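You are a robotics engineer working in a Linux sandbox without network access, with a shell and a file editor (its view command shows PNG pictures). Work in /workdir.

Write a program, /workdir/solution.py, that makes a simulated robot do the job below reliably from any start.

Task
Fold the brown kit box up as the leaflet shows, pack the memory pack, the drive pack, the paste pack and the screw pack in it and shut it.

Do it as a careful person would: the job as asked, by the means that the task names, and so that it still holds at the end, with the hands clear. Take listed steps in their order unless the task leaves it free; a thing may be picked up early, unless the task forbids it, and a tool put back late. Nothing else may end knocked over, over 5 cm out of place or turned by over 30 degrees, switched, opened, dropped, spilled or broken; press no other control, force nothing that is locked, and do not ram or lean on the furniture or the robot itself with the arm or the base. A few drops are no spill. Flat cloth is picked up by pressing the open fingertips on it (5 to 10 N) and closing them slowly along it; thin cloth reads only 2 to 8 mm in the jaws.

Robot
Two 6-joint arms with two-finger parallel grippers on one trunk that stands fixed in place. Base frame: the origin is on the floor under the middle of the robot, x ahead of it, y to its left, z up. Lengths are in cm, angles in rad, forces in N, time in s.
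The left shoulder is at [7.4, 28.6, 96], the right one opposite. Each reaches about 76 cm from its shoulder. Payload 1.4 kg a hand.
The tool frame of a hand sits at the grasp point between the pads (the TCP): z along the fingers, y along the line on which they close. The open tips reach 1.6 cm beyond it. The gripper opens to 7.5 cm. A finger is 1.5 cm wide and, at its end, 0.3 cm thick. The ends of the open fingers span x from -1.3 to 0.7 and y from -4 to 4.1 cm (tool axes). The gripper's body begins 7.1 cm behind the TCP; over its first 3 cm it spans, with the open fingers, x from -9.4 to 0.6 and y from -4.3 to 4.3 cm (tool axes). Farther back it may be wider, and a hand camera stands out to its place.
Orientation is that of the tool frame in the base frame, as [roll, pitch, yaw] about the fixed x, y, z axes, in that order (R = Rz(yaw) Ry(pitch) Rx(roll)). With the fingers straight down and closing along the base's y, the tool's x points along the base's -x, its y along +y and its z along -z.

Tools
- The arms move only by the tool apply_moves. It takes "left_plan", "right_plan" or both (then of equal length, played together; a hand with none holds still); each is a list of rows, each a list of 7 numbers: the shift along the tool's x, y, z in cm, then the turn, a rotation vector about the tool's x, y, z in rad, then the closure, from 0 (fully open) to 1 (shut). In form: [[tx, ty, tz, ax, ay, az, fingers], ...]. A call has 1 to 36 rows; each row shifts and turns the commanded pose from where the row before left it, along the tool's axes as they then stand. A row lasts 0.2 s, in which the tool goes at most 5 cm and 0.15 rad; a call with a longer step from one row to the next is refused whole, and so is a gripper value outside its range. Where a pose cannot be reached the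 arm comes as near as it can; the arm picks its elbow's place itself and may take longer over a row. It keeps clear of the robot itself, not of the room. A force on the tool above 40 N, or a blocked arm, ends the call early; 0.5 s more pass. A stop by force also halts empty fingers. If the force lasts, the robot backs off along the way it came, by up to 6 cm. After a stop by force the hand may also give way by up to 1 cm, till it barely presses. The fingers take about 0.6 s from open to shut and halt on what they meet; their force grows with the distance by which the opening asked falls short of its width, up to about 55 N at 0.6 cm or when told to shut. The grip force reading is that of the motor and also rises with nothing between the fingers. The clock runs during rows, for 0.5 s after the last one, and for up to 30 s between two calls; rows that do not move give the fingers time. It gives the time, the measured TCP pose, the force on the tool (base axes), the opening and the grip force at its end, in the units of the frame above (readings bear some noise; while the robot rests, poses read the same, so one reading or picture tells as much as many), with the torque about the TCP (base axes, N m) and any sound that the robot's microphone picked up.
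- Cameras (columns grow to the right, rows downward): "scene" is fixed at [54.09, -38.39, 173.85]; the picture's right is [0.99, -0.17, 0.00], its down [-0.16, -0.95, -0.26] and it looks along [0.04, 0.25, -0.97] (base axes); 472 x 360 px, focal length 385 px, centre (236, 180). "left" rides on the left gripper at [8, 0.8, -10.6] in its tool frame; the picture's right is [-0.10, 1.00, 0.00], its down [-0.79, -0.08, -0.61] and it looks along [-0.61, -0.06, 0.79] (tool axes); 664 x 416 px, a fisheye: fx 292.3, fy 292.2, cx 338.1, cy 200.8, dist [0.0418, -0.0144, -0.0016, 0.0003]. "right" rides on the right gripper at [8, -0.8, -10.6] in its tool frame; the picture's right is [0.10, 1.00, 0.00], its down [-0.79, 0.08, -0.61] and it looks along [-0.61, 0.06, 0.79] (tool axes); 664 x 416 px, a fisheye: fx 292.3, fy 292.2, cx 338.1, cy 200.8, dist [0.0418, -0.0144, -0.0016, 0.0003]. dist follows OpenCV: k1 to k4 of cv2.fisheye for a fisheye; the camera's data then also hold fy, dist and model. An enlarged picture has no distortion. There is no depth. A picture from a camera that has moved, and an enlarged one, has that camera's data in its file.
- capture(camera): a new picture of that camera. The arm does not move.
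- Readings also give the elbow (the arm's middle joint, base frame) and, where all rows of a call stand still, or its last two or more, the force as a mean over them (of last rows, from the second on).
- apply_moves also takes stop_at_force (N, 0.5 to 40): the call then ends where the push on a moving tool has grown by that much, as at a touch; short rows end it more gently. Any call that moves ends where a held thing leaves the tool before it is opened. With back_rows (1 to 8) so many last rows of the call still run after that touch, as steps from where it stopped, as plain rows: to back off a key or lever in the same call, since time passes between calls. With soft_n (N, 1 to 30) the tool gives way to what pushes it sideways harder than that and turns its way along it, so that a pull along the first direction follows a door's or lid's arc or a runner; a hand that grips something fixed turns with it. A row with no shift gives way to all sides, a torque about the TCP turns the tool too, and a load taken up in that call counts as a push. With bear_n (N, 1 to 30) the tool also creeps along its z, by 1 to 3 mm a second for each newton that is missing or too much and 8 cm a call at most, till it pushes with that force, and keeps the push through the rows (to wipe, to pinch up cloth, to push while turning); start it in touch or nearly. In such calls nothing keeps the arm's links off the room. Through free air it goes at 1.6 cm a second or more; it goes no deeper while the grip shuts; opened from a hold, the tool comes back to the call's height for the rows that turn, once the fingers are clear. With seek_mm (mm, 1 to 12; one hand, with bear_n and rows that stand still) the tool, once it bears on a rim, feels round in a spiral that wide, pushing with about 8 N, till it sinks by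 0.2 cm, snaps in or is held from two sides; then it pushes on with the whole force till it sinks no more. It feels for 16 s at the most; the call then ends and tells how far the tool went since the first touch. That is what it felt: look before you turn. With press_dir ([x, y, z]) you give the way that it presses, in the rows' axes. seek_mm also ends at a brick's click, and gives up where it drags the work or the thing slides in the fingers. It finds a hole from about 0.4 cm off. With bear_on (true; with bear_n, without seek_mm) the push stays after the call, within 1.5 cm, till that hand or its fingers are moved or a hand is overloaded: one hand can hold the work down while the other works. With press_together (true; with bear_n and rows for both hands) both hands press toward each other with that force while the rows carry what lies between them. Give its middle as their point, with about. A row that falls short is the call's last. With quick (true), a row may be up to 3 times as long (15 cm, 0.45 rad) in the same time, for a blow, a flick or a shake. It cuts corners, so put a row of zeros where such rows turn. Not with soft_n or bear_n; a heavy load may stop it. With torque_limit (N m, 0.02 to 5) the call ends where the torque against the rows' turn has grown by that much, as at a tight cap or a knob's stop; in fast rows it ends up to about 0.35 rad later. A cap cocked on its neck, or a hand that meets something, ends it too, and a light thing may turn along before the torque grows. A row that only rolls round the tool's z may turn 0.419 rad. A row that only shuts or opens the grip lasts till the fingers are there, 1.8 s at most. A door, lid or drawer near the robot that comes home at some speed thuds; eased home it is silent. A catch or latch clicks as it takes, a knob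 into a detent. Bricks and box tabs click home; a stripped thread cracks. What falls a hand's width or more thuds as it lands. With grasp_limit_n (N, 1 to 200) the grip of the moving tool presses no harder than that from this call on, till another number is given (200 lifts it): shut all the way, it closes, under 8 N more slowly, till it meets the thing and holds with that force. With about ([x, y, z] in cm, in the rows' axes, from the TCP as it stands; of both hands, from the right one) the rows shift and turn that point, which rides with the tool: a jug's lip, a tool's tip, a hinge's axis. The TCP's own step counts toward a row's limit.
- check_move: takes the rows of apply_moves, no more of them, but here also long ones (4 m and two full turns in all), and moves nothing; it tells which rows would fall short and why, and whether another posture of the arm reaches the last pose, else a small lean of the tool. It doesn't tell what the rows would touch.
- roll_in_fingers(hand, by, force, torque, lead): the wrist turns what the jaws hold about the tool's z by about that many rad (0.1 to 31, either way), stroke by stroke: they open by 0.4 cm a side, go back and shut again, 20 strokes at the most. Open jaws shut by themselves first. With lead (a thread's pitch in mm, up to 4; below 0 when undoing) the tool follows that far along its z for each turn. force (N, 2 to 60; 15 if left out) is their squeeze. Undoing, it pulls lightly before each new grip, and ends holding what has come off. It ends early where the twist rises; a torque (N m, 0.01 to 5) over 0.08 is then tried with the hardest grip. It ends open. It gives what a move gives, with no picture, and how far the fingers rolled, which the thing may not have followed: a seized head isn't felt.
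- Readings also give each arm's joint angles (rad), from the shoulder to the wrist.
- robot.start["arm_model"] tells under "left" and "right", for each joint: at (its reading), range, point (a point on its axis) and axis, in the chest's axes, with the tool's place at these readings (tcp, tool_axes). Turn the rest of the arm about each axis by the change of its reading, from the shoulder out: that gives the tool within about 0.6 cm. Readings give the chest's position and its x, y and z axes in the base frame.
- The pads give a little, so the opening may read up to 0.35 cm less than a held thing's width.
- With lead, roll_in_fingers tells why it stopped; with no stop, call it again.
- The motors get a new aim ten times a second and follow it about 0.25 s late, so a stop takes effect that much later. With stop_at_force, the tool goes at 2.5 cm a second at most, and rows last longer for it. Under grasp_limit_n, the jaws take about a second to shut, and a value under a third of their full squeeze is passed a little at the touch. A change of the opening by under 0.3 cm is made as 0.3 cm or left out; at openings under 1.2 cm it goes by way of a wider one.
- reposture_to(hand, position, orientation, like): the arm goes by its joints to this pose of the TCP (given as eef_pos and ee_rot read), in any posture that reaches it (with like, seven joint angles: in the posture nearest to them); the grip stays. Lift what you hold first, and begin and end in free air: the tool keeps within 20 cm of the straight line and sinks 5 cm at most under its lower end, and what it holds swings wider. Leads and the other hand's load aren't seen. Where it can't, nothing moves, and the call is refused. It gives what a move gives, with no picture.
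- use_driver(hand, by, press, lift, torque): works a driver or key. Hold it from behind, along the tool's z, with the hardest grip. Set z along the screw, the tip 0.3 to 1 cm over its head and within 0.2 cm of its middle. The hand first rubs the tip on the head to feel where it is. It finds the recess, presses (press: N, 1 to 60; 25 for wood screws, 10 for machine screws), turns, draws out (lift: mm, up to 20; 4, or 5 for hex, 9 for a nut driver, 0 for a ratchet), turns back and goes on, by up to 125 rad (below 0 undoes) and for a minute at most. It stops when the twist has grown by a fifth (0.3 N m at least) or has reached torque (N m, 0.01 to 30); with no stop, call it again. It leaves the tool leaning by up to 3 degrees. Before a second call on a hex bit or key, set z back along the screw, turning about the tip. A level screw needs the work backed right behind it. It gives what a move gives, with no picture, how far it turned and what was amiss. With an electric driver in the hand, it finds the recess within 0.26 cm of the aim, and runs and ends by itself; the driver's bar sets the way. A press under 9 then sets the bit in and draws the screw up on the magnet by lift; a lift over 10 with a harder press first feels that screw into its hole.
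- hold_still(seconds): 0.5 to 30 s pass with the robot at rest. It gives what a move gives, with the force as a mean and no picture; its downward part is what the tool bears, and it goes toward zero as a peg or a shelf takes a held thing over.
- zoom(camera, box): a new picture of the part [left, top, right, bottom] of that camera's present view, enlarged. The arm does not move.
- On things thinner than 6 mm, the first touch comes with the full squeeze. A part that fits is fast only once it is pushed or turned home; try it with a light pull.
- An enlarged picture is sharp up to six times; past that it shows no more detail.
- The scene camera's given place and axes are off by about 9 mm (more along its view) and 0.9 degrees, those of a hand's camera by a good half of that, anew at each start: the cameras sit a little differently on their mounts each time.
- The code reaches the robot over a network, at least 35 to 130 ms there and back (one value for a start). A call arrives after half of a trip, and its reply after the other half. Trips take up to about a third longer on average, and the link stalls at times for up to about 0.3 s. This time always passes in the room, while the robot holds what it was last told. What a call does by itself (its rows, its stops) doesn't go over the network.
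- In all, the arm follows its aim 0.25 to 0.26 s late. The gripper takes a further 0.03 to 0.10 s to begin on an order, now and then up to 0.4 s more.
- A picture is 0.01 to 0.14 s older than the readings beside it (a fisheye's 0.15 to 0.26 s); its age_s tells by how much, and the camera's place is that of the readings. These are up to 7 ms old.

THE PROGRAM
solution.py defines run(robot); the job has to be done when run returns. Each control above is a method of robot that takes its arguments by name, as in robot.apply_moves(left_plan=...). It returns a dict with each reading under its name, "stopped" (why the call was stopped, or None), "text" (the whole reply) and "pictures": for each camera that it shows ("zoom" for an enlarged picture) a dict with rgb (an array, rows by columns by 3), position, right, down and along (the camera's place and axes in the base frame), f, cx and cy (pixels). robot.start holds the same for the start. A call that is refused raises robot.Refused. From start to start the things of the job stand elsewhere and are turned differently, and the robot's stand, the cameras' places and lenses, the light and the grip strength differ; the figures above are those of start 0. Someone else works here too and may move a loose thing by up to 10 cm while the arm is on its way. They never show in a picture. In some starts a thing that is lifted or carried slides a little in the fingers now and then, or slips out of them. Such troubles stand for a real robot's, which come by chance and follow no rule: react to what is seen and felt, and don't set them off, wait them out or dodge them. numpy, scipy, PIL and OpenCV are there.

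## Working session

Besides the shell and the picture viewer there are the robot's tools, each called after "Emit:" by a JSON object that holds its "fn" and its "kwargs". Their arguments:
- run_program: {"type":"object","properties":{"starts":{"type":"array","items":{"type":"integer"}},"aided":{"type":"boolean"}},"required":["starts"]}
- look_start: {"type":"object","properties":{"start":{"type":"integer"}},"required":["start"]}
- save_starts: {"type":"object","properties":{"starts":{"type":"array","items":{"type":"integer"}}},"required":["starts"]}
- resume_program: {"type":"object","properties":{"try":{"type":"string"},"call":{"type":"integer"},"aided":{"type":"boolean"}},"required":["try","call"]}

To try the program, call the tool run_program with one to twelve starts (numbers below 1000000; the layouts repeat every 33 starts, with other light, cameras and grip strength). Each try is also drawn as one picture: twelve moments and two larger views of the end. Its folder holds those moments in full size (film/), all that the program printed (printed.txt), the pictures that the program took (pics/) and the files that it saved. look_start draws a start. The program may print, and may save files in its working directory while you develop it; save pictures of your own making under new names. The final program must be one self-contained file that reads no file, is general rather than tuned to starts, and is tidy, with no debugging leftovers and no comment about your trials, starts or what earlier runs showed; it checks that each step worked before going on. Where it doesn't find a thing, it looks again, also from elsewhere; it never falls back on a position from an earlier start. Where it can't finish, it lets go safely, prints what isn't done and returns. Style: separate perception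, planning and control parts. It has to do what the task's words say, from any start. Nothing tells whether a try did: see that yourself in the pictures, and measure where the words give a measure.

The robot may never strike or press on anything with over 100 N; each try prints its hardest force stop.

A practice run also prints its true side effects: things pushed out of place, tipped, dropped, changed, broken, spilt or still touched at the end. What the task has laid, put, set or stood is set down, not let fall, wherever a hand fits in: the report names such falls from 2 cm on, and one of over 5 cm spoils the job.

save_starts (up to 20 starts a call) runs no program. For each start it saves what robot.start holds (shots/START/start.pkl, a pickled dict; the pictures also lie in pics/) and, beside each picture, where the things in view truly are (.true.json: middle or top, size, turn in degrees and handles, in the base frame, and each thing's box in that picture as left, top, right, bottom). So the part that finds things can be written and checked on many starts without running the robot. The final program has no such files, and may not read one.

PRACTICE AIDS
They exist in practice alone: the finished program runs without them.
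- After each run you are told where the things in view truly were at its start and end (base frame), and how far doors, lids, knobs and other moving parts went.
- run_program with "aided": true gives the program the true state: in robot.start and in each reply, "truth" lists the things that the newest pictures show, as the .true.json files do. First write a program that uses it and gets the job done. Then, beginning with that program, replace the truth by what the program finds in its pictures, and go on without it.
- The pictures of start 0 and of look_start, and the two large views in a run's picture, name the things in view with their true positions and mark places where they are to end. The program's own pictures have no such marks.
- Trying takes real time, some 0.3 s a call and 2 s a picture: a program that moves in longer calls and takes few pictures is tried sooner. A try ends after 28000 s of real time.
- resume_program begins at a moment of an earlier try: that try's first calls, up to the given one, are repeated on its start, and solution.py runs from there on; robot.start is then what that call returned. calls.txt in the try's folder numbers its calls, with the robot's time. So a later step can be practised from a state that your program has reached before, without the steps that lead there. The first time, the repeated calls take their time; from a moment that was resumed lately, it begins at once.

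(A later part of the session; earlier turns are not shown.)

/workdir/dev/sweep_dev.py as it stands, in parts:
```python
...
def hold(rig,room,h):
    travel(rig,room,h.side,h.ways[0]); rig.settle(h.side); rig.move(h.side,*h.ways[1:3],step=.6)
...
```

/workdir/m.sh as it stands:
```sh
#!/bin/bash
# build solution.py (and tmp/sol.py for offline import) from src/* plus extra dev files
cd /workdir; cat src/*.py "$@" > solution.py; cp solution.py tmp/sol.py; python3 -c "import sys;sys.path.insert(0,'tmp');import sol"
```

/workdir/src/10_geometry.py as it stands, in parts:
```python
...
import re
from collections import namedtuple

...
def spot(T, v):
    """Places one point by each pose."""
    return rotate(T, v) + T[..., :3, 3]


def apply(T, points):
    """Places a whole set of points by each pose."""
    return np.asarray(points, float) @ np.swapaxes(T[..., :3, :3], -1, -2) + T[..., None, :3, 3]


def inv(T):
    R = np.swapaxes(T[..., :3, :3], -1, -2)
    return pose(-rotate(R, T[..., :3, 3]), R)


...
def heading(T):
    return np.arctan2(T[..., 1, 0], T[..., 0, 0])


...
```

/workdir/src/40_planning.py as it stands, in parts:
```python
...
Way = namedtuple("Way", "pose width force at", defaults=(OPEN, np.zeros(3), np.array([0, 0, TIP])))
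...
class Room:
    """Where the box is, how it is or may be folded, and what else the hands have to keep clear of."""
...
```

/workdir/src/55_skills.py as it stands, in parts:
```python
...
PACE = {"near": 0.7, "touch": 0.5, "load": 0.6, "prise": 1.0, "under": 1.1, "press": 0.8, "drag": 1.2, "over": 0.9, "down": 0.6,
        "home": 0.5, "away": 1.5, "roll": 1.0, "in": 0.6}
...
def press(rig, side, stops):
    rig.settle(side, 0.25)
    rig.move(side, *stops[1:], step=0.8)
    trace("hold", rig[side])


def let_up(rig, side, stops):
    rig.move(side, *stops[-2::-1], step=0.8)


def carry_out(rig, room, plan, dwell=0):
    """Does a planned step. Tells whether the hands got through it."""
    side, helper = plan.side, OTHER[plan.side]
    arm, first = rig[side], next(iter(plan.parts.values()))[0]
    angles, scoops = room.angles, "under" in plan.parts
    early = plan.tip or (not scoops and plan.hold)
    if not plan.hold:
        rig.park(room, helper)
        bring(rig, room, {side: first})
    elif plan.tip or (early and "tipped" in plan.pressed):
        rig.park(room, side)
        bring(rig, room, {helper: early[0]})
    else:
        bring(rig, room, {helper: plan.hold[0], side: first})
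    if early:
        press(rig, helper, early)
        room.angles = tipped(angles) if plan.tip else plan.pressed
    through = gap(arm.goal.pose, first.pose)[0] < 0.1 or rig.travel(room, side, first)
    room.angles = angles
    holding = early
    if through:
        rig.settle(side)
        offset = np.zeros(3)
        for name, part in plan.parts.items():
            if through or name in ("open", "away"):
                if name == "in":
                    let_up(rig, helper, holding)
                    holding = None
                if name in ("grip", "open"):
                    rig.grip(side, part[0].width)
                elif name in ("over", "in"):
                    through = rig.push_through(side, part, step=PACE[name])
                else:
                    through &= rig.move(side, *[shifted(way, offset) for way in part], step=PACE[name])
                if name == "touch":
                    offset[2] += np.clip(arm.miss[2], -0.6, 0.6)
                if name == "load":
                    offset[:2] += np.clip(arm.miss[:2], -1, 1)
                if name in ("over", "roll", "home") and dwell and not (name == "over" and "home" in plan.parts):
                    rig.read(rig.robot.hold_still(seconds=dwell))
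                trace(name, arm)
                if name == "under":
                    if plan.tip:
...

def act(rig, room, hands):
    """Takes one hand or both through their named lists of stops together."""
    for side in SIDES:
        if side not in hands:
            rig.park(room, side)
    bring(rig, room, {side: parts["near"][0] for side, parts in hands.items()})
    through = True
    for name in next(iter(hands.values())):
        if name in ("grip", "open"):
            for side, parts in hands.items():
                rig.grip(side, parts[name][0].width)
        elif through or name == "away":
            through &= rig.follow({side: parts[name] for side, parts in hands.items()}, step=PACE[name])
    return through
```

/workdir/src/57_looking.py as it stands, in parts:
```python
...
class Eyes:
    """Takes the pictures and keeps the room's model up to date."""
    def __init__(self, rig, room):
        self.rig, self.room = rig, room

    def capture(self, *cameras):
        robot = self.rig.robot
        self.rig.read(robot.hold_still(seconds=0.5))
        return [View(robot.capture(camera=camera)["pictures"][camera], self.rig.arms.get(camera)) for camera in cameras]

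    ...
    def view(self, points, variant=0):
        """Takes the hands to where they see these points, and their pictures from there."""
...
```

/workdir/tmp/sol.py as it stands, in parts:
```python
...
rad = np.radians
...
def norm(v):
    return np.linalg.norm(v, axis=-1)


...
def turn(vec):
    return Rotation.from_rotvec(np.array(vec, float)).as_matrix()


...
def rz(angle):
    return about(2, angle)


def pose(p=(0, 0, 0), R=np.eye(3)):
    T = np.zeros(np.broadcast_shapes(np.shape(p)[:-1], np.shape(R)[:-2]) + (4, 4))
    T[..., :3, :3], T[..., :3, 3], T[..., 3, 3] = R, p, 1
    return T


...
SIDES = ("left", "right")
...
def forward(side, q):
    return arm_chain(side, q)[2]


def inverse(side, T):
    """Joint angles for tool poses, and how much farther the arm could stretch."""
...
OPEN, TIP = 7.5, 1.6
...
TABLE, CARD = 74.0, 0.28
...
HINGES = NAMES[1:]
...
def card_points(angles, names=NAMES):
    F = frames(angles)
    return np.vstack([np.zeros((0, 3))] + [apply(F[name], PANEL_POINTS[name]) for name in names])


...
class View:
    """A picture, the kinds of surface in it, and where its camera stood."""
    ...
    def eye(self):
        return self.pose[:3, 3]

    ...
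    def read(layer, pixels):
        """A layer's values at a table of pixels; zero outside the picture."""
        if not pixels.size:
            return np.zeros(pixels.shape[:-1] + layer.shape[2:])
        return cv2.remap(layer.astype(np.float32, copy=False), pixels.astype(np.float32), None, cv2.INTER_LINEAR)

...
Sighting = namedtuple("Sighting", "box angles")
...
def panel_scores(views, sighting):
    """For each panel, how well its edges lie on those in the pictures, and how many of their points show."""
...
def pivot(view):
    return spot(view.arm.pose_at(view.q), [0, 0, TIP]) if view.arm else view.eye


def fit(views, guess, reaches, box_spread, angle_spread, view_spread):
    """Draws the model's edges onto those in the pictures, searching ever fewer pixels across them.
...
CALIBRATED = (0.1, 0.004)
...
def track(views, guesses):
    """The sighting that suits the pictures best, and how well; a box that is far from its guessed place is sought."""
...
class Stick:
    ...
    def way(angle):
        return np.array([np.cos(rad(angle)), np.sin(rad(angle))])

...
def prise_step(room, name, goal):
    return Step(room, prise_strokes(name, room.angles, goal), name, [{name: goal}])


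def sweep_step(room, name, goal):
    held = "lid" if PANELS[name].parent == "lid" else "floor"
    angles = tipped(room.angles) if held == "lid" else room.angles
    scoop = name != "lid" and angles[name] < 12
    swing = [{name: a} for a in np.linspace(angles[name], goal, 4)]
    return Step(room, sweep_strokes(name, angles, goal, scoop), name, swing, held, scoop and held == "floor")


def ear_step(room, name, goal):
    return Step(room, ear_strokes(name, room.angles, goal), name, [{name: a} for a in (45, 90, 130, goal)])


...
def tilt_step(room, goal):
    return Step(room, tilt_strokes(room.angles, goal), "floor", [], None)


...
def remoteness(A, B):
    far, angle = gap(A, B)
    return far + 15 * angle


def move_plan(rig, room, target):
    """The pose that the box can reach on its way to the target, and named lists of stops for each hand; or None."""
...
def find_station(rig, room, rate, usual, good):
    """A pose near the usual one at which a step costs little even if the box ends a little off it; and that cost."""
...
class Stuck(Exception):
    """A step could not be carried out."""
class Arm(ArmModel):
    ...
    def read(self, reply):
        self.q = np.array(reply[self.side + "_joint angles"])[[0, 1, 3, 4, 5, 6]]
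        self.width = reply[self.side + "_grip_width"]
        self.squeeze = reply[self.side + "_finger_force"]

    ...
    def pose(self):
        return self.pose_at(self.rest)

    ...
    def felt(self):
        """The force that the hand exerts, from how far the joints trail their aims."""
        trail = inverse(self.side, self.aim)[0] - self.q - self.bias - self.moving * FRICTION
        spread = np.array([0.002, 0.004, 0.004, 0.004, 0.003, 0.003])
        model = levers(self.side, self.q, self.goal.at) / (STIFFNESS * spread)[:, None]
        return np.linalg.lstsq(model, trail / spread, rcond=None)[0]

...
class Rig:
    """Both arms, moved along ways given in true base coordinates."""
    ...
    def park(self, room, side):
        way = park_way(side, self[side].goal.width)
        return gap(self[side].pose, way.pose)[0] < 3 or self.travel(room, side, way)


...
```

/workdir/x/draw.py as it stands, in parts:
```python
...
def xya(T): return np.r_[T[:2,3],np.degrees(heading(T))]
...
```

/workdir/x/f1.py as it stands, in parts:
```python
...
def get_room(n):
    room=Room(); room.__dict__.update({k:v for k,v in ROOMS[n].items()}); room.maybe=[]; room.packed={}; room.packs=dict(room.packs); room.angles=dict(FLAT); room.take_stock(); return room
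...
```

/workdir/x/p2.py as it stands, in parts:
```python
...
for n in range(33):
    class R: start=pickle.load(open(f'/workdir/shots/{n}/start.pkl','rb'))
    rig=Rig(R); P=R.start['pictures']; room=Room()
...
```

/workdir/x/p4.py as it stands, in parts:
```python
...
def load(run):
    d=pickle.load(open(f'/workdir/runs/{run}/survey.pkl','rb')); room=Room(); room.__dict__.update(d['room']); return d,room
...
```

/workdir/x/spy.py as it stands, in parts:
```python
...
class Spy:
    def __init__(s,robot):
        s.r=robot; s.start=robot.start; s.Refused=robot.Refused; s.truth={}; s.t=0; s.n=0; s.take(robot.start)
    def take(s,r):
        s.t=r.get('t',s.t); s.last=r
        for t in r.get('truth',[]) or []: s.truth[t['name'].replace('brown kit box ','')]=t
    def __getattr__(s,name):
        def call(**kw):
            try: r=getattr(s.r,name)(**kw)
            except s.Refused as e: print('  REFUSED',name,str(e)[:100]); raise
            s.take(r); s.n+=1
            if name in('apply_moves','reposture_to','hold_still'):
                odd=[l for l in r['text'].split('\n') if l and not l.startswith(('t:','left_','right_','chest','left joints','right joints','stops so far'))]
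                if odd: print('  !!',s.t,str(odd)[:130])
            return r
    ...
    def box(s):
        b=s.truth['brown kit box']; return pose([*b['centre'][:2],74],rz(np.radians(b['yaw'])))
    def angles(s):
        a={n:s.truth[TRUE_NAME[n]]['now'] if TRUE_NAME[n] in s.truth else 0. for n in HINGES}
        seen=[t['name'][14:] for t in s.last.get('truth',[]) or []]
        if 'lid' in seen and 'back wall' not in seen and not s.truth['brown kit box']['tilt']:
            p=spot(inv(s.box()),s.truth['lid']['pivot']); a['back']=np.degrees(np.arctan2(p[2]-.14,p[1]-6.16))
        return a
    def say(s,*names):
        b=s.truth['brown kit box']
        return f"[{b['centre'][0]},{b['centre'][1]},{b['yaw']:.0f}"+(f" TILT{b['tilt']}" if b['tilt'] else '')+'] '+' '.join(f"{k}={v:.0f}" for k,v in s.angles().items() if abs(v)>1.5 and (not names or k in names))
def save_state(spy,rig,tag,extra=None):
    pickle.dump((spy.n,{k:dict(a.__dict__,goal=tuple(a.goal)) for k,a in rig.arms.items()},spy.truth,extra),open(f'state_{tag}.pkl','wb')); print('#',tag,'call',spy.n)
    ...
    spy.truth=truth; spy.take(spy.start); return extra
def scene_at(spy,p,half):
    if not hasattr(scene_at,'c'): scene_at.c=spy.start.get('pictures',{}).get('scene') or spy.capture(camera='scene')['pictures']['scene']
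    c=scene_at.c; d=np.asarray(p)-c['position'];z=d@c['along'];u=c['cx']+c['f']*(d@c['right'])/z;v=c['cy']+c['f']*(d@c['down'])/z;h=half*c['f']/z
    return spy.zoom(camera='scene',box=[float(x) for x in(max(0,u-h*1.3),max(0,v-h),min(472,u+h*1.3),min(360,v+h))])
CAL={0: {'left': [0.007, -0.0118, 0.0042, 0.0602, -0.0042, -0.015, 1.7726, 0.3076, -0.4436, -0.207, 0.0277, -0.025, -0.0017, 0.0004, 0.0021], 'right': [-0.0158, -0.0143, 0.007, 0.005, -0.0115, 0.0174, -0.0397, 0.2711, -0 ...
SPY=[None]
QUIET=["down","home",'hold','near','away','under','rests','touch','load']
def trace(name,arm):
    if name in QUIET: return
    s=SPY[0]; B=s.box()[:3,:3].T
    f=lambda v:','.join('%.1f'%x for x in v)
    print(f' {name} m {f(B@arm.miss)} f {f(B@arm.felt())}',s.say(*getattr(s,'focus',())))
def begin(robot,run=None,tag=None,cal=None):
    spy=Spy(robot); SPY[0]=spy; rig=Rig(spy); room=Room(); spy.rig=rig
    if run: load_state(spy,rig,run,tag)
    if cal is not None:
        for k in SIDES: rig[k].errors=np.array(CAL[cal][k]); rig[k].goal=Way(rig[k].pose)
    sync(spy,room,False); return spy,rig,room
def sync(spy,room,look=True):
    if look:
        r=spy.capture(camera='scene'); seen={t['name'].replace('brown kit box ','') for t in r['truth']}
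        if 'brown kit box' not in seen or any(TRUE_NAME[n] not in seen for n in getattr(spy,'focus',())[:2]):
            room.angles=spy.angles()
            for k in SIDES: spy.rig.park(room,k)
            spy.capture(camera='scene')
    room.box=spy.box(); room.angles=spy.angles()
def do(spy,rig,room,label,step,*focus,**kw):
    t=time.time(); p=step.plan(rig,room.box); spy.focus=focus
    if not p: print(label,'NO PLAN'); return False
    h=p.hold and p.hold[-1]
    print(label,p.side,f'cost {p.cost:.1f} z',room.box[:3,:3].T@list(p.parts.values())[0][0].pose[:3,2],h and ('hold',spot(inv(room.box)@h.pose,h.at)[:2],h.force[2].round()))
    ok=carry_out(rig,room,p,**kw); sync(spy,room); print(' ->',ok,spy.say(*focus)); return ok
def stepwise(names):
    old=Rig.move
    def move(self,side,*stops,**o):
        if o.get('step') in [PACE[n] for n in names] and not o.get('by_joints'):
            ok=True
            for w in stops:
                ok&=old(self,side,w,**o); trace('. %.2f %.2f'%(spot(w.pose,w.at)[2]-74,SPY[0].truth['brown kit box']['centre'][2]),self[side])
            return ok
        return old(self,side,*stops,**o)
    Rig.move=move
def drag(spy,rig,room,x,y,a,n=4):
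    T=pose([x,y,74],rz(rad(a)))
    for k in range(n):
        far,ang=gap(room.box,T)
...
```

```bash
cd /workdir; cat > src/49_tasks.py <<'EOF'


# ======================================================================== planning: what comes next

Task = namedtuple("Task", "title step result station good dwell", defaults=(8,))
Task.__doc__ = "A step to plan, the folds it should leave, the usual pose of the box for it, and a cost that is good enough."


def station(x, y, yaw):
    return pose([x, y, TABLE], rz(rad(yaw)))


SIDE_STATION, EAR_STATION, FRONT_STATION = station(42, 6, -42), station(40, 6, 5), station(40, 6, -7)
WING_STATION, FLAP_STATION, LID_STATION = station(30, 10, -70), station(30, 4, -21), station(40, 4, -42)
WALLS, EARS, WINGS = ("sideL", "sideR"), ("earL", "earR", "heelL", "heelR"), ("wingL", "wingR")
TUCKED = {"front": 90, "top": 80, "inner": 98, "sideL": 90, "sideR": 90, "earL": 90, "earR": 90}
SHUT = {"back": 90, "lid": 90, "flap": 90, "wingL": 90, "wingR": 90, "heelL": 90, "heelR": 90}


def sweep_task(name, goal, rest, place, good):
    return Task(f"fold {name} to {goal:.0f}", lambda room: sweep_step(room, name, goal), {name: rest}, place, good)


def lid_tasks(angles):
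    """A first crease in the lid lets the hands get under the other panels."""
    if angles["lid"] < 5:
        return [Task("lift the lid", lambda room: prise_step(room, "lid", 47), {"lid": 9}, SIDE_STATION, 2.0, 0)]
    return [sweep_task("lid", 66, 17, SIDE_STATION, 2.0)._replace(dwell=0)] if angles["lid"] < 12 else []


def wall_tasks(angles):
    """Sides up, ears in, front wall up, over and down."""
    def below(names, least):
        return [name for name in names if angles[name] < least]

    if below(WALLS, 12):
        return lid_tasks(angles) or [sweep_task(name, 88, 38, SIDE_STATION, 2.8)._replace(dwell=0) for name in below(WALLS, 12)]
    if angles["front"] < 12:
        if below(WALLS, 72) or below(WALLS, 80) and len(below(EARS, 20)) == 4:
            return [sweep_task(name, 149 if angles["ear" + name[-1]] < 20 else 104, 86, EAR_STATION, 2.0) for name in below(WALLS, 80)]
        if below(EARS, 76):
            return [Task("fold " + name, lambda room, name=name: ear_step(room, name, 150), {name: 88}, EAR_STATION, 3.3, 6)
                    for name in below(EARS, 76)]
    if below(WALLS, 84):
        return [sweep_task(name, 97, 87, FRONT_STATION, 2.0)._replace(dwell=2) for name in below(WALLS, 84)]
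    if angles["front"] < 30:
        return angles["front"] < 12 and lid_tasks(angles) or [sweep_task("front", 88, 47, FRONT_STATION, 2.0)]
    return [Task("tuck the inner wall in", tuck_step, TUCKED, FRONT_STATION, 1.8, 0)]


def cover_tasks(angles):
    """Wings and flap in, back wall up."""
    if angles["back"] > 12:
        return []
    tasks = [sweep_task(name, 166, 95, WING_STATION, 2.5) for name in WINGS if angles[name] < 86]
    tasks = tasks or [sweep_task("flap", 112, 64, FLAP_STATION, 3.0)] * (angles["flap"] < 50)
    if tasks:
        return lid_tasks(angles) or tasks
    return [Task("crease the back wall", lambda room: tilt_step(room, 65), {"back": 30}, LID_STATION, 2.0, 6)]


SEAT_TASK = Task("press the front wall home", seat_step, TUCKED, FRONT_STATION, 2.0, 0)
SHUT_TASK = Task("shut the lid", shut_step, SHUT, LID_STATION, 2.6)


def rating(rig, step):
    def rate(box):
        plan = step.plan(rig, box)
        return plan.cost if plan else np.inf

    return rate
EOF
cat > x/f3.py <<'EOF'
from f1 import *
def one(n):
    rig=Rig(R); room=get_room(n); out=f'{n:2} '; t=time.time()
    while True:
        a=room.angles
        tasks=wall_tasks(a) if a['inner']<70 else cover_tasks(a) or [SHUT_TASK]
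        steps=[k.step(room) for k in tasks]; c=[rating(rig,s)(room.box) for s in steps]; i=int(np.argmin(c)); k=tasks[i]; cost=c[i]
        if cost>k.good:
            c2,B=find_station(rig,room,rating(rig,steps[i]),k.station,k.good)
            if B is None and not np.isfinite(cost): out+=f' **NO {k.title}**'
            elif c2<cost-.4: room.box=B; cost=rating(rig,steps[i])(B); out+=' @%.0f,%.0f,%.0f'%tuple(xya(B))
        out+=f" {k.title.split()[1][:1]+k.title.split()[1][-1] if k.title[0]=='f' else k.title[:2]}"+(f'!{cost:.1f}' if cost>k.good else '')
        room.angles={**a,**k.result}
        if k is SHUT_TASK: break
    return out+f' {time.time()-t:.0f}s'
if __name__=='__main__':
    with Pool(2) as pool:
        for o in pool.imap(one,[int(a) for a in sys.argv[1:]] or range(33)): print(o,flush=True)
EOF
./m.sh; cd x;  OPENBLAS_NUM_THREADS=1 timeout 570 python3 f3.py 9 0 1 2 4 6 12 13 17 19 23 27 30 31 3 5
```

```text
 9  @40,10,-35 li ld sL sR sL sR hL eR @40,8,0 eL hR ft tu @32,12,-70 wL wR @38,6,-14 fp!3.1 @40,4,-42 cr sh 20s
 0  @38,8,-35 li ld sR @42,6,-42 sL sR sL hL eR @40,6,7 eL hR ft tu @30,10,-70 wL wR @30,6,-21 fp @40,4,-42 cr sh 21s
 1  @38,20,-42 li ld sR @36,18,-42 sL sR sL hL eR!3.4 @36,20,7 hR @42,22,7 eL ft @34,16,-7 tu @34,12,-70 wL wR @34,8,7 fp!3.0 @38,14,-42 cr sh 30s
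 2  li @38,20,-42 ld sR @38,18,-49 sL sR sL hL eR!3.3 @38,20,7 hR eL!3.5 ft @34,18,-7 tu @30,10,-63 wL wR @26,8,-21 fp @32,12,-42 cr @38,14,-42 sh 34s
 4  li ld sR @32,20,-56 sL sR sL hL @30,18,0 hR eR!3.5 @34,26,14 eL ft @32,18,0 tu @30,10,-35 wL @26,20,-70 wR @28,8,-21 fp @32,10,-42 cr @36,14,-42 sh 32s
 6  @36,24,-35 li ld sR @36,20,-56 sL sR sL hL @38,24,7 hR @36,24,14 eL @34,20,-14 eR ft tu @34,16,-70 wL wR @38,12,14 fp!3.3 @36,16,-42 cr sh 32s
12  li ld sR @36,18,-42 sL sR sL hL eR!3.4 @38,6,0 hR eL ft tu @30,10,-42 wL @26,12,-56 wR @30,4,-28 fp @34,6,-35 cr @36,8,-28 sh!2.6 16s
13  li ld sR @32,16,-63 sL sR sL hL @34,10,0 hR eR!3.4 @36,16,7 eL ft tu @28,12,-63 wL wR @30,4,-28 fp @34,6,-42 cr @36,8,-42 sh 22s
17  @36,20,-42 li ld sR @36,20,-49 sL sR sL hL eR!3.3 @38,20,7 hR eL!3.5 ft @36,16,-7 tu @34,12,-70 wL wR @34,8,7 fp!3.0 @42,10,-42 cr sh 29s
19  @38,18,-42 li ld sR sL sL sR hL eR!3.3 @38,20,7 hR eL ft @36,16,0 tu @36,12,-70 wL @34,14,-77 wR @36,8,14 fp @36,10,-42 cr sh 22s
23  li @30,16,-42 ld sR @30,16,-70 sL sR sL hL @32,20,7 hR eR!3.6 @34,22,14 eL ft @34,18,-7 tu @28,12,-63 wL wR @28,8,-35 fp cr @36,14,-35 sh 35s
27  @32,16,-42 li ld sR @36,18,-42 sL sR sL hL eR!3.4 @38,20,7 hR eL ft @34,18,-7 tu @30,10,-70 wL wR @30,6,-21 fp @32,8,-42 cr @36,12,-42 sh 21s
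30  @38,20,-42 li ld sR @36,16,-56 sL sR sL hL eR!3.6 @38,18,7 hR eL ft @38,14,-7 tu @30,10,-70 wL wR @36,8,7 fp @42,8,-42 cr sh 40s
31  li ld @36,14,-42 sL sR sR sL hL eR!3.3 @34,10,-14 hR!3.3 @36,18,7 eL!3.3 ft @36,14,-7 tu @30,10,-56 wL @30,16,-70 wR @36,8,0 fp!3.1 @38,8,-42 cr sh 30s
 3  li ld @36,14,-42 sL sR sR sL hL eR!3.3 @34,12,-7 hR @34,16,14 eL ft @34,12,-7 tu @30,10,-49 wL @28,14,-63 wR @34,10,7 fp @36,8,-42 cr sh 34s
 5  @34,10,-42 li ld sR @38,16,-42 sL sR sL hL eR!3.3 @40,6,7 hR eL ft tu @30,10,-49 wL @30,12,-70 wR @36,6,-7 fp @36,8,-42 cr sh 23s
```

```bash
cd /workdir; python3 - <<'EOF'
p='src/55_skills.py'; s=open(p).read()
s=s.replace('''def carry_out(rig, room, plan, dwell=0):
    """Does a planned step. Tells whether the hands got through it."""''','''def carry_out(rig, room, plan, dwell, in_place):
    """Does a planned step, if the box is still in place when the first hand gets there. Tells whether it was."""''')
s=s.replace('''    if early:
        press(rig, helper, early)''','''    if not in_place(helper if plan.hold else side):
        return False
    if early:
        press(rig, helper, early)''')
s=s.replace('''        let_up(rig, helper, holding)
    return through
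''','''        let_up(rig, helper, holding)
    trace("through" if through else "NOT THROUGH", arm)
    return True
''')
s=s.replace('''def act(rig, room, hands):
    """Takes one hand or both through their named lists of stops together."""''','''def act(rig, room, hands, in_place):
    """Takes one hand or both through their named lists of stops together, if the work is still in place."""''')
s=s.replace('''    through = True
    for name in next(iter(hands.values())):''','''    if not in_place(next(iter(hands))):
        return False
    through = True
    for name in next(iter(hands.values())):''')
s=s.replace('''step=PACE[name])
    return through
''','''step=PACE[name])
    trace("through" if through else "NOT THROUGH", rig[next(iter(hands))])
    return True
''')
open(p,'w').write(s)
p='src/57_looking.py'; s=open(p).read()
s+='''
    def follow_box(self, *guesses):
        """Looks at the box, from elsewhere too if need be, and takes over its pose and folds."""
        room, views = self.room, []
        room.box, room.angles = guesses[0]
        room.maybe = [guess.angles for guess in guesses[1:]]
        for variant in range(4):
            views += self.view(apply(room.box, card_points(room.angles)), self.looks % 5 * bool(variant) + variant)
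            score, found = track(views, guesses)
            trace_look(views, guesses, found, score)
            if score > 0.24:
                break
        else:
            raise Stuck("the box was lost from sight")
        self.looks += 1
        (room.box, room.angles), room.maybe = found, []

    def box_in_place(self, side):
        """Whether this hand's camera shows the box where it was last seen. The answer is no only once in a row."""
        views, known = self.capture(side), Sighting(self.room.box, self.room.angles)
        found = fit(views, known, (20, 12, 6, 4), 1, 2, CALIBRATED)[0]
        score, count = panel_scores(views, found).sum(1)
        trace_check(views, known, found, score, count)
        self.alarmed = not self.alarmed and (remoteness(found.box, known.box) > 1.2 or score < 0.1 * count - 3)
        return not self.alarmed
'''
s=s.replace('''        self.rig, self.room = rig, room
''','''        self.rig, self.room = rig, room
        self.scene, self.fixes, self.looks, self.alarmed = None, [], 0, False
''')
open(p,'w').write(s)
EOF
cat > src/60_job.py <<'EOF'


# ======================================================================== the job

class Job:
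    def __init__(self, robot):
        self.rig, self.room = Rig(robot), Room()
        self.eyes = Eyes(self.rig, self.room)
        self.tries = Counter()

    @property
    def sighting(self):
        return Sighting(self.room.box, self.room.angles)

    def move_box(self, target):
        """Takes the box toward the target. Tells whether there was a way."""
        before, found = self.sighting, move_plan(self.rig, self.room, target)
        if found:
            trace_move(target, *found)
            moved = act(self.rig, self.room, found[1], self.eyes.box_in_place)
            self.eyes.follow_box(*[before._replace(box=found[0])] * moved, before)
        return bool(found)

    def prepare(self, tasks):
        """Picks the task that suits the box's pose best, moves the box if a better pose is at hand, and plans the task."""
        rig, room = self.rig, self.room
        rates = [rating(rig, task.step(room)) for task in tasks]
        cost, task, rate = min(((rate(room.box), task, rate) for task, rate in zip(tasks, rates)), key=lambda option: option[0])
        if cost > task.good:
            least, target = find_station(rig, room, rate, task.station, task.good)
            for count in range(7):
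                if cost < least + 0.4 + 0.15 * count or target is None or not self.move_box(target):
                    break
                cost = rating(rig, task.step(room))(room.box)
        return task, task.step(room).plan(rig, room.box)

    def attempt(self, tasks):
        task, plan = self.prepare(tasks)
        self.tries[task.title] += 1
        if self.tries[task.title] > 6:
            raise Stuck("could not " + task.title)
        trace_task(task, plan)
        before = self.sighting
        done = bool(plan) and carry_out(self.rig, self.room, plan, task.dwell, self.eyes.box_in_place)
        self.eyes.follow_box(*[before._replace(angles={**before.angles, **task.result})] * done, before)

    def fold(self):
        while self.room.angles["inner"] < 60 or self.room.angles["front"] < 75:
            self.rig.heard = ""
            self.attempt(wall_tasks(self.room.angles))
        while self.rig.heard.count("click") < 2 and self.tries[SEAT_TASK.title] < 2:
            self.attempt([SEAT_TASK])
        while cover_tasks(self.room.angles):
            self.attempt(cover_tasks(self.room.angles))

    def shut(self):
        while self.room.angles["back"] + self.room.angles["lid"] < 170:
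            self.attempt([SHUT_TASK])
EOF
sed -i 's/from collections import namedtuple/from collections import Counter, namedtuple/' src/10_geometry.py
python3 - <<'EOF'
p='/workdir/x/spy.py'; s=open(p).read()
s=s[:s.index('SPY=[None]')]
s=s.replace("if odd: print('  !!',s.t,str(odd)[:130])","if odd: log('  !!',s.t,str(odd)[:130])").replace("print('  REFUSED'","log('  REFUSED'")
s=s[:s.index('def save_state')]+s[s.index('def scene_at'):]
s+='''SPY=[None]
def log(*a):
    with open('log.txt','a') as f: print(*a,file=f)
QUIET=["down","home",'hold','near','away','under','rests','touch','load','through','~','over','in','prise','grip','open','roll','drag']
fs=lambda v:','.join('%.1f'%x for x in v)
def xya(T): return np.r_[T[:2,3],np.degrees(heading(T))]
def trace(name,arm):
    s=SPY[0]; B=s.job.room.box[:3,:3].T
    log(('  . ' if name in QUIET else '  ')+f'{name} m {fs(B@arm.miss)} f {fs(B@arm.felt())}',s.say(*getattr(s,'focus',())) if s.truth else '')
def pack_views(views): return [({**v.lens,'rgb':cv2.imencode('.png',v.lens['rgb'])[1]},v.arm and v.arm.side,v.pose,v.arm and pivot(v)) for v in views]
def true_sighting():
    s=SPY[0]; return Sighting(s.gauge@s.box(),s.angles())
def trace_look(views,guesses,found,score):
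    s=SPY[0]; t=None
    if s.truth:
        t=true_sighting(); d=xya(inv(t.box)@found.box)
        log(f' look{s.n} {score:.2f} d {fs(d)}',s.say(),'| ERR',' '.join(f'{k}{found.angles[k]-t.angles[k]:+.0f}' for k in HINGES if abs(found.angles[k]-t.angles[k])>3))
    else: log(f' look{s.n} {score:.2f} [{fs(xya(found.box))}]',' '.join(f'{k}={v:.0f}' for k,v in found.angles.items() if abs(v)>2))
    pickle.dump((pack_views(views),[tuple(g) for g in guesses],tuple(found),t and tuple(t)),open(f'look_{s.n:04}.pkl','wb'))
def trace_check(views,known,found,score,count):
    s=SPY[0]; log(f'  . check{s.n} {score:.0f}/{count:.0f} d {fs(xya(inv(known.box)@found.box))}')
    pickle.dump((pack_views(views),[tuple(known)],tuple(found),s.truth and tuple(true_sighting())),open(f'check_{s.n:04}.pkl','wb'))
def trace_move(target,goal,hands):
    room=SPY[0].job.room
    log('move',fs(xya(target)),'via',fs(xya(goal)),'pinch' if 'grip' in list(hands.values())[0] else 'press',{k[0]:spot(inv(room.box)@v['drag'][0].pose,v['drag'][0].at)[:2].round().tolist() for k,v in hands.items()})
def trace_task(task,p):
    s=SPY[0]; room=s.job.room; s.focus=tuple(task.result)
    if not p: return log('TASK',task.title,'NO PLAN')
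    h=p.hold and p.hold[-1]
    log('TASK',task.title,p.side,f'cost {p.cost:.1f} z',fs(room.box[:3,:3].T@list(p.parts.values())[0][0].pose[:3,2]),h and 'hold '+fs([*spot(inv(room.box)@h.pose,h.at)[:2],h.force[2]]),f't={s.t:.0f} real={time.time()-s.t0:.0f}')
def save_state(tag=None):
    s=SPY[0]; j=s.job; tag=tag or s.n
    scene=j.eyes.scene and (j.eyes.scene.lens,j.eyes.scene.pose)
    pickle.dump((s.n,{k:dict(a.__dict__,goal=tuple(a.goal)) for k,a in j.rig.arms.items()},s.truth,s.gauge,j.room.__dict__,scene,j.tries,j.rig.heard),open(f'state_{tag}.pkl','wb')); log('# state',tag,'call',s.n)
def begin(robot,run=None,tag=None,assist=True):
    spy=Spy(robot); SPY[0]=spy; spy.t0=time.time(); spy.gauge=np.eye(4); job=spy.job=Job(spy)
    if run:
        spy.n,A,truth,spy.gauge,room,scene,job.tries,job.rig.heard=pickle.load(open(f'/workdir/runs/{run}/state_{tag}.pkl','rb'))
        for k,d in A.items(): job.rig[k].__dict__.update(d,goal=Way(*d['goal']))
        spy.truth=truth; spy.take(spy.start); job.room.__dict__.update(room); job.eyes.scene=View(scene[0]); job.eyes.scene.pose=scene[1]
    survey,follow,attempt=job.eyes.survey,job.eyes.follow_box,job.attempt
    def survey2():
        views=survey()
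        if spy.truth: spy.gauge=job.room.box@inv(spy.box())
        log('survey',len(views),'views; gauge',fs(xya(spy.gauge)),'box',fs(xya(job.room.box)),list(job.room.packs),f'real={time.time()-spy.t0:.0f}')
        pickle.dump(dict(room=job.room.__dict__,errors={k:job.rig[k].errors for k in SIDES},truth=spy.truth,views=pack_views(views)),open('survey.pkl','wb'))
    def follow2(*g):
        try: follow(*g)
        except Stuck:
            if not(assist and spy.truth): raise
            log('  ASSIST lost'); job.room.maybe=[]
        if assist and spy.truth:
            t=true_sighting(); r=job.room
            if remoteness(t.box,r.box)>1.5: log('  ASSIST pose'); r.box=t.box
            bad={k:v for k,v in t.angles.items() if abs(v-r.angles[k])>6}
            if bad: log('  ASSIST',list(bad)); r.angles={**r.angles,**bad}
    def attempt2(tasks):
        save_state(); attempt(tasks)
    job.eyes.survey,job.eyes.follow_box,job.attempt=survey2,follow2,attempt2
    return spy,job
def guarded(f):
    import traceback
    try: f()
    except Exception: log(traceback.format_exc()[-900:]); print('failed')
'''
open(p,'w').write(s)
EOF
cat > x/t1.py <<'EOF'
def run(robot):
    spy,job=begin(robot)
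    def f():
        job.eyes.survey(); job.fold(); save_state('folded'); job.shut(); save_state('shut')
    guarded(f)
EOF
./m.sh x/spy.py x/t1.py; grep -n "def survey" -A3 src/57_looking.py
```

```text
72:    def survey(self):
73-        """Measures the arms' errors on the flat blank, and maps the table."""
74-        rig, room = self.rig, self.room
75-        views = self.find_blank()
```

```bash
cd /workdir; cat > x/mock.py <<'EOF'
from f1 import *
import sol,os,traceback
class Mock:
    class Refused(Exception): pass
    def __init__(s,n):
        st=pickle.load(open(f'/workdir/shots/{n}/start.pkl','rb'))
        s.q={k:np.array(st[k+'_joint angles'])[[0,1,3,4,5,6]] for k in SIDES}; s.T={k:forward(k,s.q[k]) for k in SIDES}; s.w={k:7.5 for k in SIDES}; s.t=0; s.hold=0; s.start=s.reply(); s.calls=0
    def reply(s,text=''):
        r={'t':s.t,'text':text,'stopped':None}
        for k in SIDES: r.update({k+'_joint angles':np.insert(s.q[k],2,0),k+'_grip_width':max(s.w[k],s.hold if s.w[k]<1 else 0),k+'_finger_force':0})
        return r
    def apply_moves(s,**kw):
        s.calls+=1
        for k in SIDES:
            for row in kw.get(k+'_plan',[]):
                s.T[k]=s.T[k]@pose(row[:3],turn(row[3:6])); s.w[k]=OPEN*(1-row[6]); s.t+=.2
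                assert norm(np.array(row[:3]))<=5 and norm(np.array(row[3:6]))<=.15
            s.q[k]=inverse(k,s.T[k])[0]
        return s.reply('heard: click, click')
    def reposture_to(s,hand,position,orientation,like):
        s.T[hand]=pose(position,Rotation.from_euler('xyz',orientation).as_matrix()); s.q[hand]=inverse(hand,s.T[hand])[0]; return s.reply()
    def hold_still(s,seconds): s.t+=seconds; return s.reply()
def make(n):
    os.makedirs(f'/workdir/tmp/mock/{n}',exist_ok=True); os.chdir(f'/workdir/tmp/mock/{n}'); open('log.txt','w')
    m=Mock(n); spy=Spy(m); SPY[0]=spy; spy.t0=time.time(); job=spy.job=Job(spy); job.room.__dict__.update(get_room(n).__dict__); e=job.eyes
    e.capture=lambda *c:[]; rng=np.random.default_rng(n)
    def track(views,guesses):
        g=guesses[0]; moved=len(guesses)>1 and remoteness(g.box,guesses[1].box)>.1
        return .4,g._replace(box=g.box@pose([*rng.normal(0,.4,2),0],rz(rng.normal(0,.02))) if moved else g.box)
    sol.track=track; sol.trace_look=lambda *a:None; e.box_in_place=lambda side:True
    return m,job
def one(n):
    m,job=make(n); t=time.time(); out=''
    try:
        for k in SIDES: job.rig.park(job.room,k)
        job.fold()
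        if hasattr(job,'pack'): mock_packs(m,job); job.pack()
        job.shut()
    except Exception as e: out=traceback.format_exc()[-500:] if not isinstance(e,Stuck) else 'STUCK '+str(e)+' after '+[l for l in open('log.txt') if l[:4] in('TASK','move')][-1]
    L=open('log.txt').read()
    return f"{n:2} calls {m.calls} t {m.t:.0f} tasks {L.count('TASK')} moves {L.count('move ')} noplan {L.count('NO PLAN')} notthrough {L.count('NOT THROUGH')} cpu {time.time()-t:.0f} {out}"
if __name__=='__main__':
    with Pool(2) as pool:
        for o in pool.imap(one,[int(a) for a in sys.argv[1:]] or range(33)): print(o,flush=True)
EOF
cd x;  OPENBLAS_NUM_THREADS=1 timeout 570 python3 mock.py 9 0 1 23
```

```text
 9 calls 493 t 614 tasks 17 moves 5 noplan 0 notthrough 0 cpu 46 
 0 calls 507 t 637 tasks 17 moves 6 noplan 0 notthrough 0 cpu 48 
 1 calls 548 t 709 tasks 17 moves 10 noplan 0 notthrough 0 cpu 58 
23 calls 525 t 708 tasks 17 moves 9 noplan 0 notthrough 0 cpu 61 
```

Emit:
{"fn": "run_program", "kwargs": {"starts": [9], "aided": true}}

```text
start 9: the program ran to its end; ended at 118 s after 63 calls; force stops 0; side effects: none; picture: runs/063_start9/film.png
truly, at the start (base frame, cm): brown kit box middle [45.8, 12.2, 74.1], turned -29.0 degrees; memory pack middle [63.8, -6.5, 75.2], turned -46.0 degrees; brown kit box inside top [45.9, 12.3, 74.3], turned -29.0 degrees; drive pack middle [68.8, -1.6, 75.2], turned -46.0 degrees; paste pack middle [58.7, -11.3, 75.3], turned -46.0 degrees; screw pack middle [53.8, -15.9, 75.3], turned -46.0 degrees; brown kit box left front ear middle [31.5, 10.2, 74.1], turned to -0.0 degrees (shut 90.0, open 0.0); brown kit box left side middle [35.8, 17.8, 74.1], turned to 0.0 degrees (shut 90.0, open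 0.0); brown kit box front wall middle [41.7, 4.7, 74.1], turned to -0.0 degrees (shut 90.0, open 0.0); brown kit box wall top middle [40.3, 2.3, 74.1], turned to -0.0 degrees (shut 90.0, open 0.0); brown kit box inner wall middle [39.0, -0.1, 74.1], turned to -0.0 degrees (shut 90.0, open 0.0); brown kit box left back ear middle [39.9, 25.2, 74.1], turned to 0.0 degrees (shut 90.0, open 0.0); brown kit box back wall middle [50.0, 19.7, 74.1], turned to -0.0 degrees (shut 90.0, open 0.0); brown kit box right front ear middle [51.7, -1.1, 74.1], turned to -0.0 degrees (shut 90.0, open 0.0); brown kit box left lid wing middle [45.0, 32.0, 74.1], turned to 0.0 degrees (shut 90.0, open 0.0); brown kit box right side middle [55.9, 6.5, 74.1], turned to 0.0 degrees (shut 90.0, open 0.0)
truly, at the end (base frame, cm): brown kit box middle [41.4, 10.1, 74.2], turned -33.0 degrees; memory pack middle [63.8, -6.5, 75.2], turned -46.0 degrees; brown kit box inside top [41.5, 10.2, 74.3], turned -33.0 degrees; drive pack middle [68.8, -1.6, 75.2], turned -46.0 degrees; paste pack middle [58.7, -11.3, 75.3], turned -46.0 degrees; screw pack middle [53.8, -15.9, 75.3], turned -46.0 degrees; brown kit box left lid wing middle [41.9, 29.9, 74.2], turned to 0.0 degrees (shut 90.0, open 0.0); brown kit box inner wall middle [33.7, -1.7, 74.1], turned to 0.0 degrees (shut 90.0, open 0.0); brown kit box wall top middle [35.2, 0.6, 74.2], turned to -0.0 degrees (shut 90.0, open 0.0); brown kit box lid middle [50.5, 24.0, 74.1], turned to 0.0 degrees (shut 90.0, open 0.0); brown kit box lid flap middle [54.7, 30.3, 74.2], turned to 0.1 degrees (shut 90.0, open 0.0); brown kit box front wall middle [36.7, 2.9, 74.2], turned to -0.0 degrees (shut 90.0, open 0.0); brown kit box right front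 ear middle [46.3, -3.6, 74.2], turned to 0.0 degrees (shut 90.0, open 0.0); brown kit box left back ear middle [36.4, 23.5, 74.2], turned to 0.0 degrees (shut 90.0, open 0.0); brown kit box back wall middle [46.1, 17.2, 74.2], turned to -0.0 degrees (shut 90.0, open 0.0); brown kit box right side middle [51.1, 3.7, 74.2], turned to 0.0 degrees (shut 90.0, open 0.0)
truly, parts that move: brown kit box left front ear turns from 90 (shut) to 0 (open) degrees: -0 at the start, -0 to -0 on the way, -0 at the end; brown kit box left side turns from 90 (shut) to 0 (open) degrees: 0 at the start, 0 to 0 on the way, 0 at the end; brown kit box front wall turns from 90 (shut) to 0 (open) degrees: -0 at the start, -0 to -0 on the way, -0 at the end; brown kit box wall top turns from 90 (shut) to 0 (open) degrees: -0 at the start, -0 to -0 on the way, -0 at the end; brown kit box inner wall turns from 90 (shut) to 0 (open) degrees: -0 at the start, -0 to -0 on the way, 0 at the end; brown kit box left back ear turns from 90 (shut) to 0 (open) degrees: 0 at the start, 0 to 0 on the way, 0 at the end; brown kit box back wall turns from 90 (shut) to 0 (open) degrees: -0 at the start, -0 to -0 on the way, -0 at the end; brown kit box right front ear turns from 90 (shut) to 0 (open) degrees: -0 at the start, -0 to -0 on the way, 0 at the end
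failed
```

```bash
cd /workdir; cat > lg.sh <<'EOF'
#!/bin/bash
# lg.sh RUN [from-pattern]: short log
grep -v -E '^  \. |^# state' /workdir/runs/$1*/log.txt | cut -c1-${W:-210}
EOF
chmod +x lg.sh; ./lg.sh 063
```

```text
survey 19 views; gauge -0.8,0.3,-0.4 box 45.1,12.3,-29.4 ['screw', 'paste', 'memory', 'drive'] real=80
move 40.0,10.0,-35.0 via 40.0,10.0,-35.0 press {'l': [-7.0, 20.0], 'r': [6.0, -14.0]}
, line 2286, in prepare
    if cost < least + 0.4 + 0.15 * count or target is None or not self.move_box(target):
                                                                  ~~~~~~~~~~~~~^^^^^^^^
  File "solution.py", line 2274, in move_box
    moved = act(self.rig, self.room, found[1], self.eyes.box_in_place)
  File "solution.py", line 2139, in act
    trace("through" if through else "NOT THROUGH", rig[next(iter(hands))])
    ~~~~~^^^^^^^^^^^^^^^^^^^^^^^^^^^^^^^^^^^^^^^^^^^^^^^^^^^^^^^^^^^^^^^^^
  File "solution.py", line 2357, in trace
    log(('  . ' if name in QUIET else '  ')+f'{name} m {fs(B@arm.miss)} f {fs(B@arm.felt())}',s.say(*getattr(s,'focus',())) if s.truth else '')
                                                                                              ~~~~~^^^^^^^^^^^^^^^^^^^^^^^^
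TypeError: <run_path>.Spy.say() argument after * must be an iterable, not function
```

```bash
cd /workdir; sed -i 's/s.truth={}; s.t=0; s.n=0;/s.truth={}; s.t=0; s.n=0; s.focus=();/' x/spy.py; ls runs/063_start9; cat > x/t1.py <<'EOF'
def run(robot):
    spy,job=begin(robot,'063_start9',55)
    def f():
        job.fold(); save_state('folded'); job.shut(); save_state('shut')
    guarded(f)
EOF
./m.sh x/spy.py x/t1.py; tail -12 runs/063_start9/calls.txt | cut -c1-100
```

```text
calls.txt
check_0059.pkl
film
film.png
log.txt
pics
printed.txt
solution.py
state_55.pkl
survey.pkl
52 95.8 s apply_moves
53 96.9 s hold_still
54 97.0 s capture
55 98.3 s zoom
56 108.4 s apply_moves
57 110.4 s apply_moves
58 111.5 s hold_still
59 111.5 s capture
60 112.4 s apply_moves
61 114.0 s apply_moves
62 116.2 s apply_moves
63 118.0 s apply_moves
```

Emit:
{"fn": "resume_program", "kwargs": {"try": "063_start9", "call": 55, "aided": true}}

```text
start 9: the program ran to its end; ended at 1011 s after 509 calls; force stops 0; side effects: none; picture: runs/064_start9/film.png
truly, at the start (base frame, cm): brown kit box middle [45.8, 12.2, 74.1], turned -29.0 degrees; memory pack middle [63.8, -6.5, 75.2], turned -46.0 degrees; brown kit box inside top [45.9, 12.3, 74.3], turned -29.0 degrees; drive pack middle [68.8, -1.6, 75.2], turned -46.0 degrees; paste pack middle [58.7, -11.3, 75.3], turned -46.0 degrees; screw pack middle [53.8, -15.9, 75.3], turned -46.0 degrees; brown kit box left front ear middle [31.5, 10.2, 74.1], turned to -0.0 degrees (shut 90.0, open 0.0); brown kit box left side middle [35.8, 17.8, 74.1], turned to 0.0 degrees (shut 90.0, open 0.0); brown kit box front wall middle [41.7, 4.7, 74.1], turned to -0.0 degrees (shut 90.0, open 0.0); brown kit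 box wall top middle [40.3, 2.3, 74.1], turned to -0.0 degrees (shut 90.0, open 0.0); brown kit box inner wall middle [39.0, -0.1, 74.1], turned to -0.0 degrees (shut 90.0, open 0.0); brown kit box left back ear middle [39.9, 25.2, 74.1], turned to 0.0 degrees (shut 90.0, open 0.0); brown kit box back wall middle [50.0, 19.7, 74.1], turned to -0.0 degrees (shut 90.0, open 0.0); brown kit box right front ear middle [51.7, -1.1, 74.1], turned to -0.0 degrees (shut 90.0, open 0.0); brown kit box left lid wing middle [45.0, 32.0, 74.1], turned to 0.0 degrees (shut 90.0, open 0.0); brown kit box right side middle [55.9, 6.5, 74.1], turned to 0.0 degrees (shut 90.0, open 0.0)
truly, at the end (base frame, cm): brown kit box middle [35.0, 9.2, 74.2], turned -85.0 degrees; memory pack middle [63.8, -6.5, 75.2], turned -46.0 degrees; brown kit box inside top [35.1, 9.2, 74.4], turned -85.0 degrees; drive pack middle [68.8, -1.6, 75.2], turned -46.0 degrees; paste pack middle [58.7, -11.3, 75.3], turned -46.0 degrees; screw pack middle [53.8, -15.9, 75.3], turned -46.0 degrees; brown kit box wall top middle [29.1, 8.7, 79.0], turned to 81.0 degrees (shut 90.0, open 0.0); brown kit box left back ear middle [40.2, 16.2, 76.7], turned to 88.3 degrees (shut 90.0, open 0.0); brown kit box left side middle [34.1, 18.4, 76.6], turned to 88.8 degrees (shut 90.0, open 0.0); brown kit box inner wall middle [29.5, 8.7, 76.7], turned to 98.0 degrees (shut 90.0, open 0.0); brown kit box right front ear middle [29.7, 2.5, 76.5], turned to 89.6 degrees (shut 90.0, open 0.0); brown kit box front wall middle [28.8, 8.7, 76.6], turned to 89.5 degrees (shut 90.0, open 0.0); brown kit box left lid wing middle [50.3, 19.2, 77.6], turned to 92.8 degrees (shut 90.0, open 0.0); brown kit box right side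 middle [35.8, 0.2, 76.6], turned to 91.6 degrees (shut 90.0, open 0.0); brown kit box left front ear middle [28.6, 14.9, 76.6], turned to 89.6 degrees (shut 90.0, open 0.0); brown kit box back wall middle [43.5, 10.0, 74.2], turned to -1.7 degrees (shut 90.0, open 0.0)
truly, parts that move: brown kit box left front ear turns from 90 (shut) to 0 (open) degrees: -0 at the start, -27 to 154.2 on the way, 89.6 at the end; brown kit box left side turns from 90 (shut) to 0 (open) degrees: 0 at the start, 0 to 145.9 on the way, 88.8 at the end; brown kit box front wall turns from 90 (shut) to 0 (open) degrees: -0 at the start, -0 to 90.8 on the way, 89.5 at the end; brown kit box wall top turns from 90 (shut) to 0 (open) degrees: -0 at the start, -0 to 97.6 on the way, 81 at the end; brown kit box inner wall turns from 90 (shut) to 0 (open) degrees: -0 at the start, -0 to 99.8 on the way, 98 at the end; brown kit box left back ear turns from 90 (shut) to 0 (open) degrees: 0 at the start, -27 to 150.8 on the way, 88.3 at the end; brown kit box back wall turns from 90 (shut) to 0 (open) degrees: -0 at the start, -2 to 12.7 on the way, -1.7 at the end; brown kit box right front ear turns from 90 (shut) to 0 (open) degrees: -0 at the start, -60.6 to 143.9 on the way, 89.6 at the end
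failed
```

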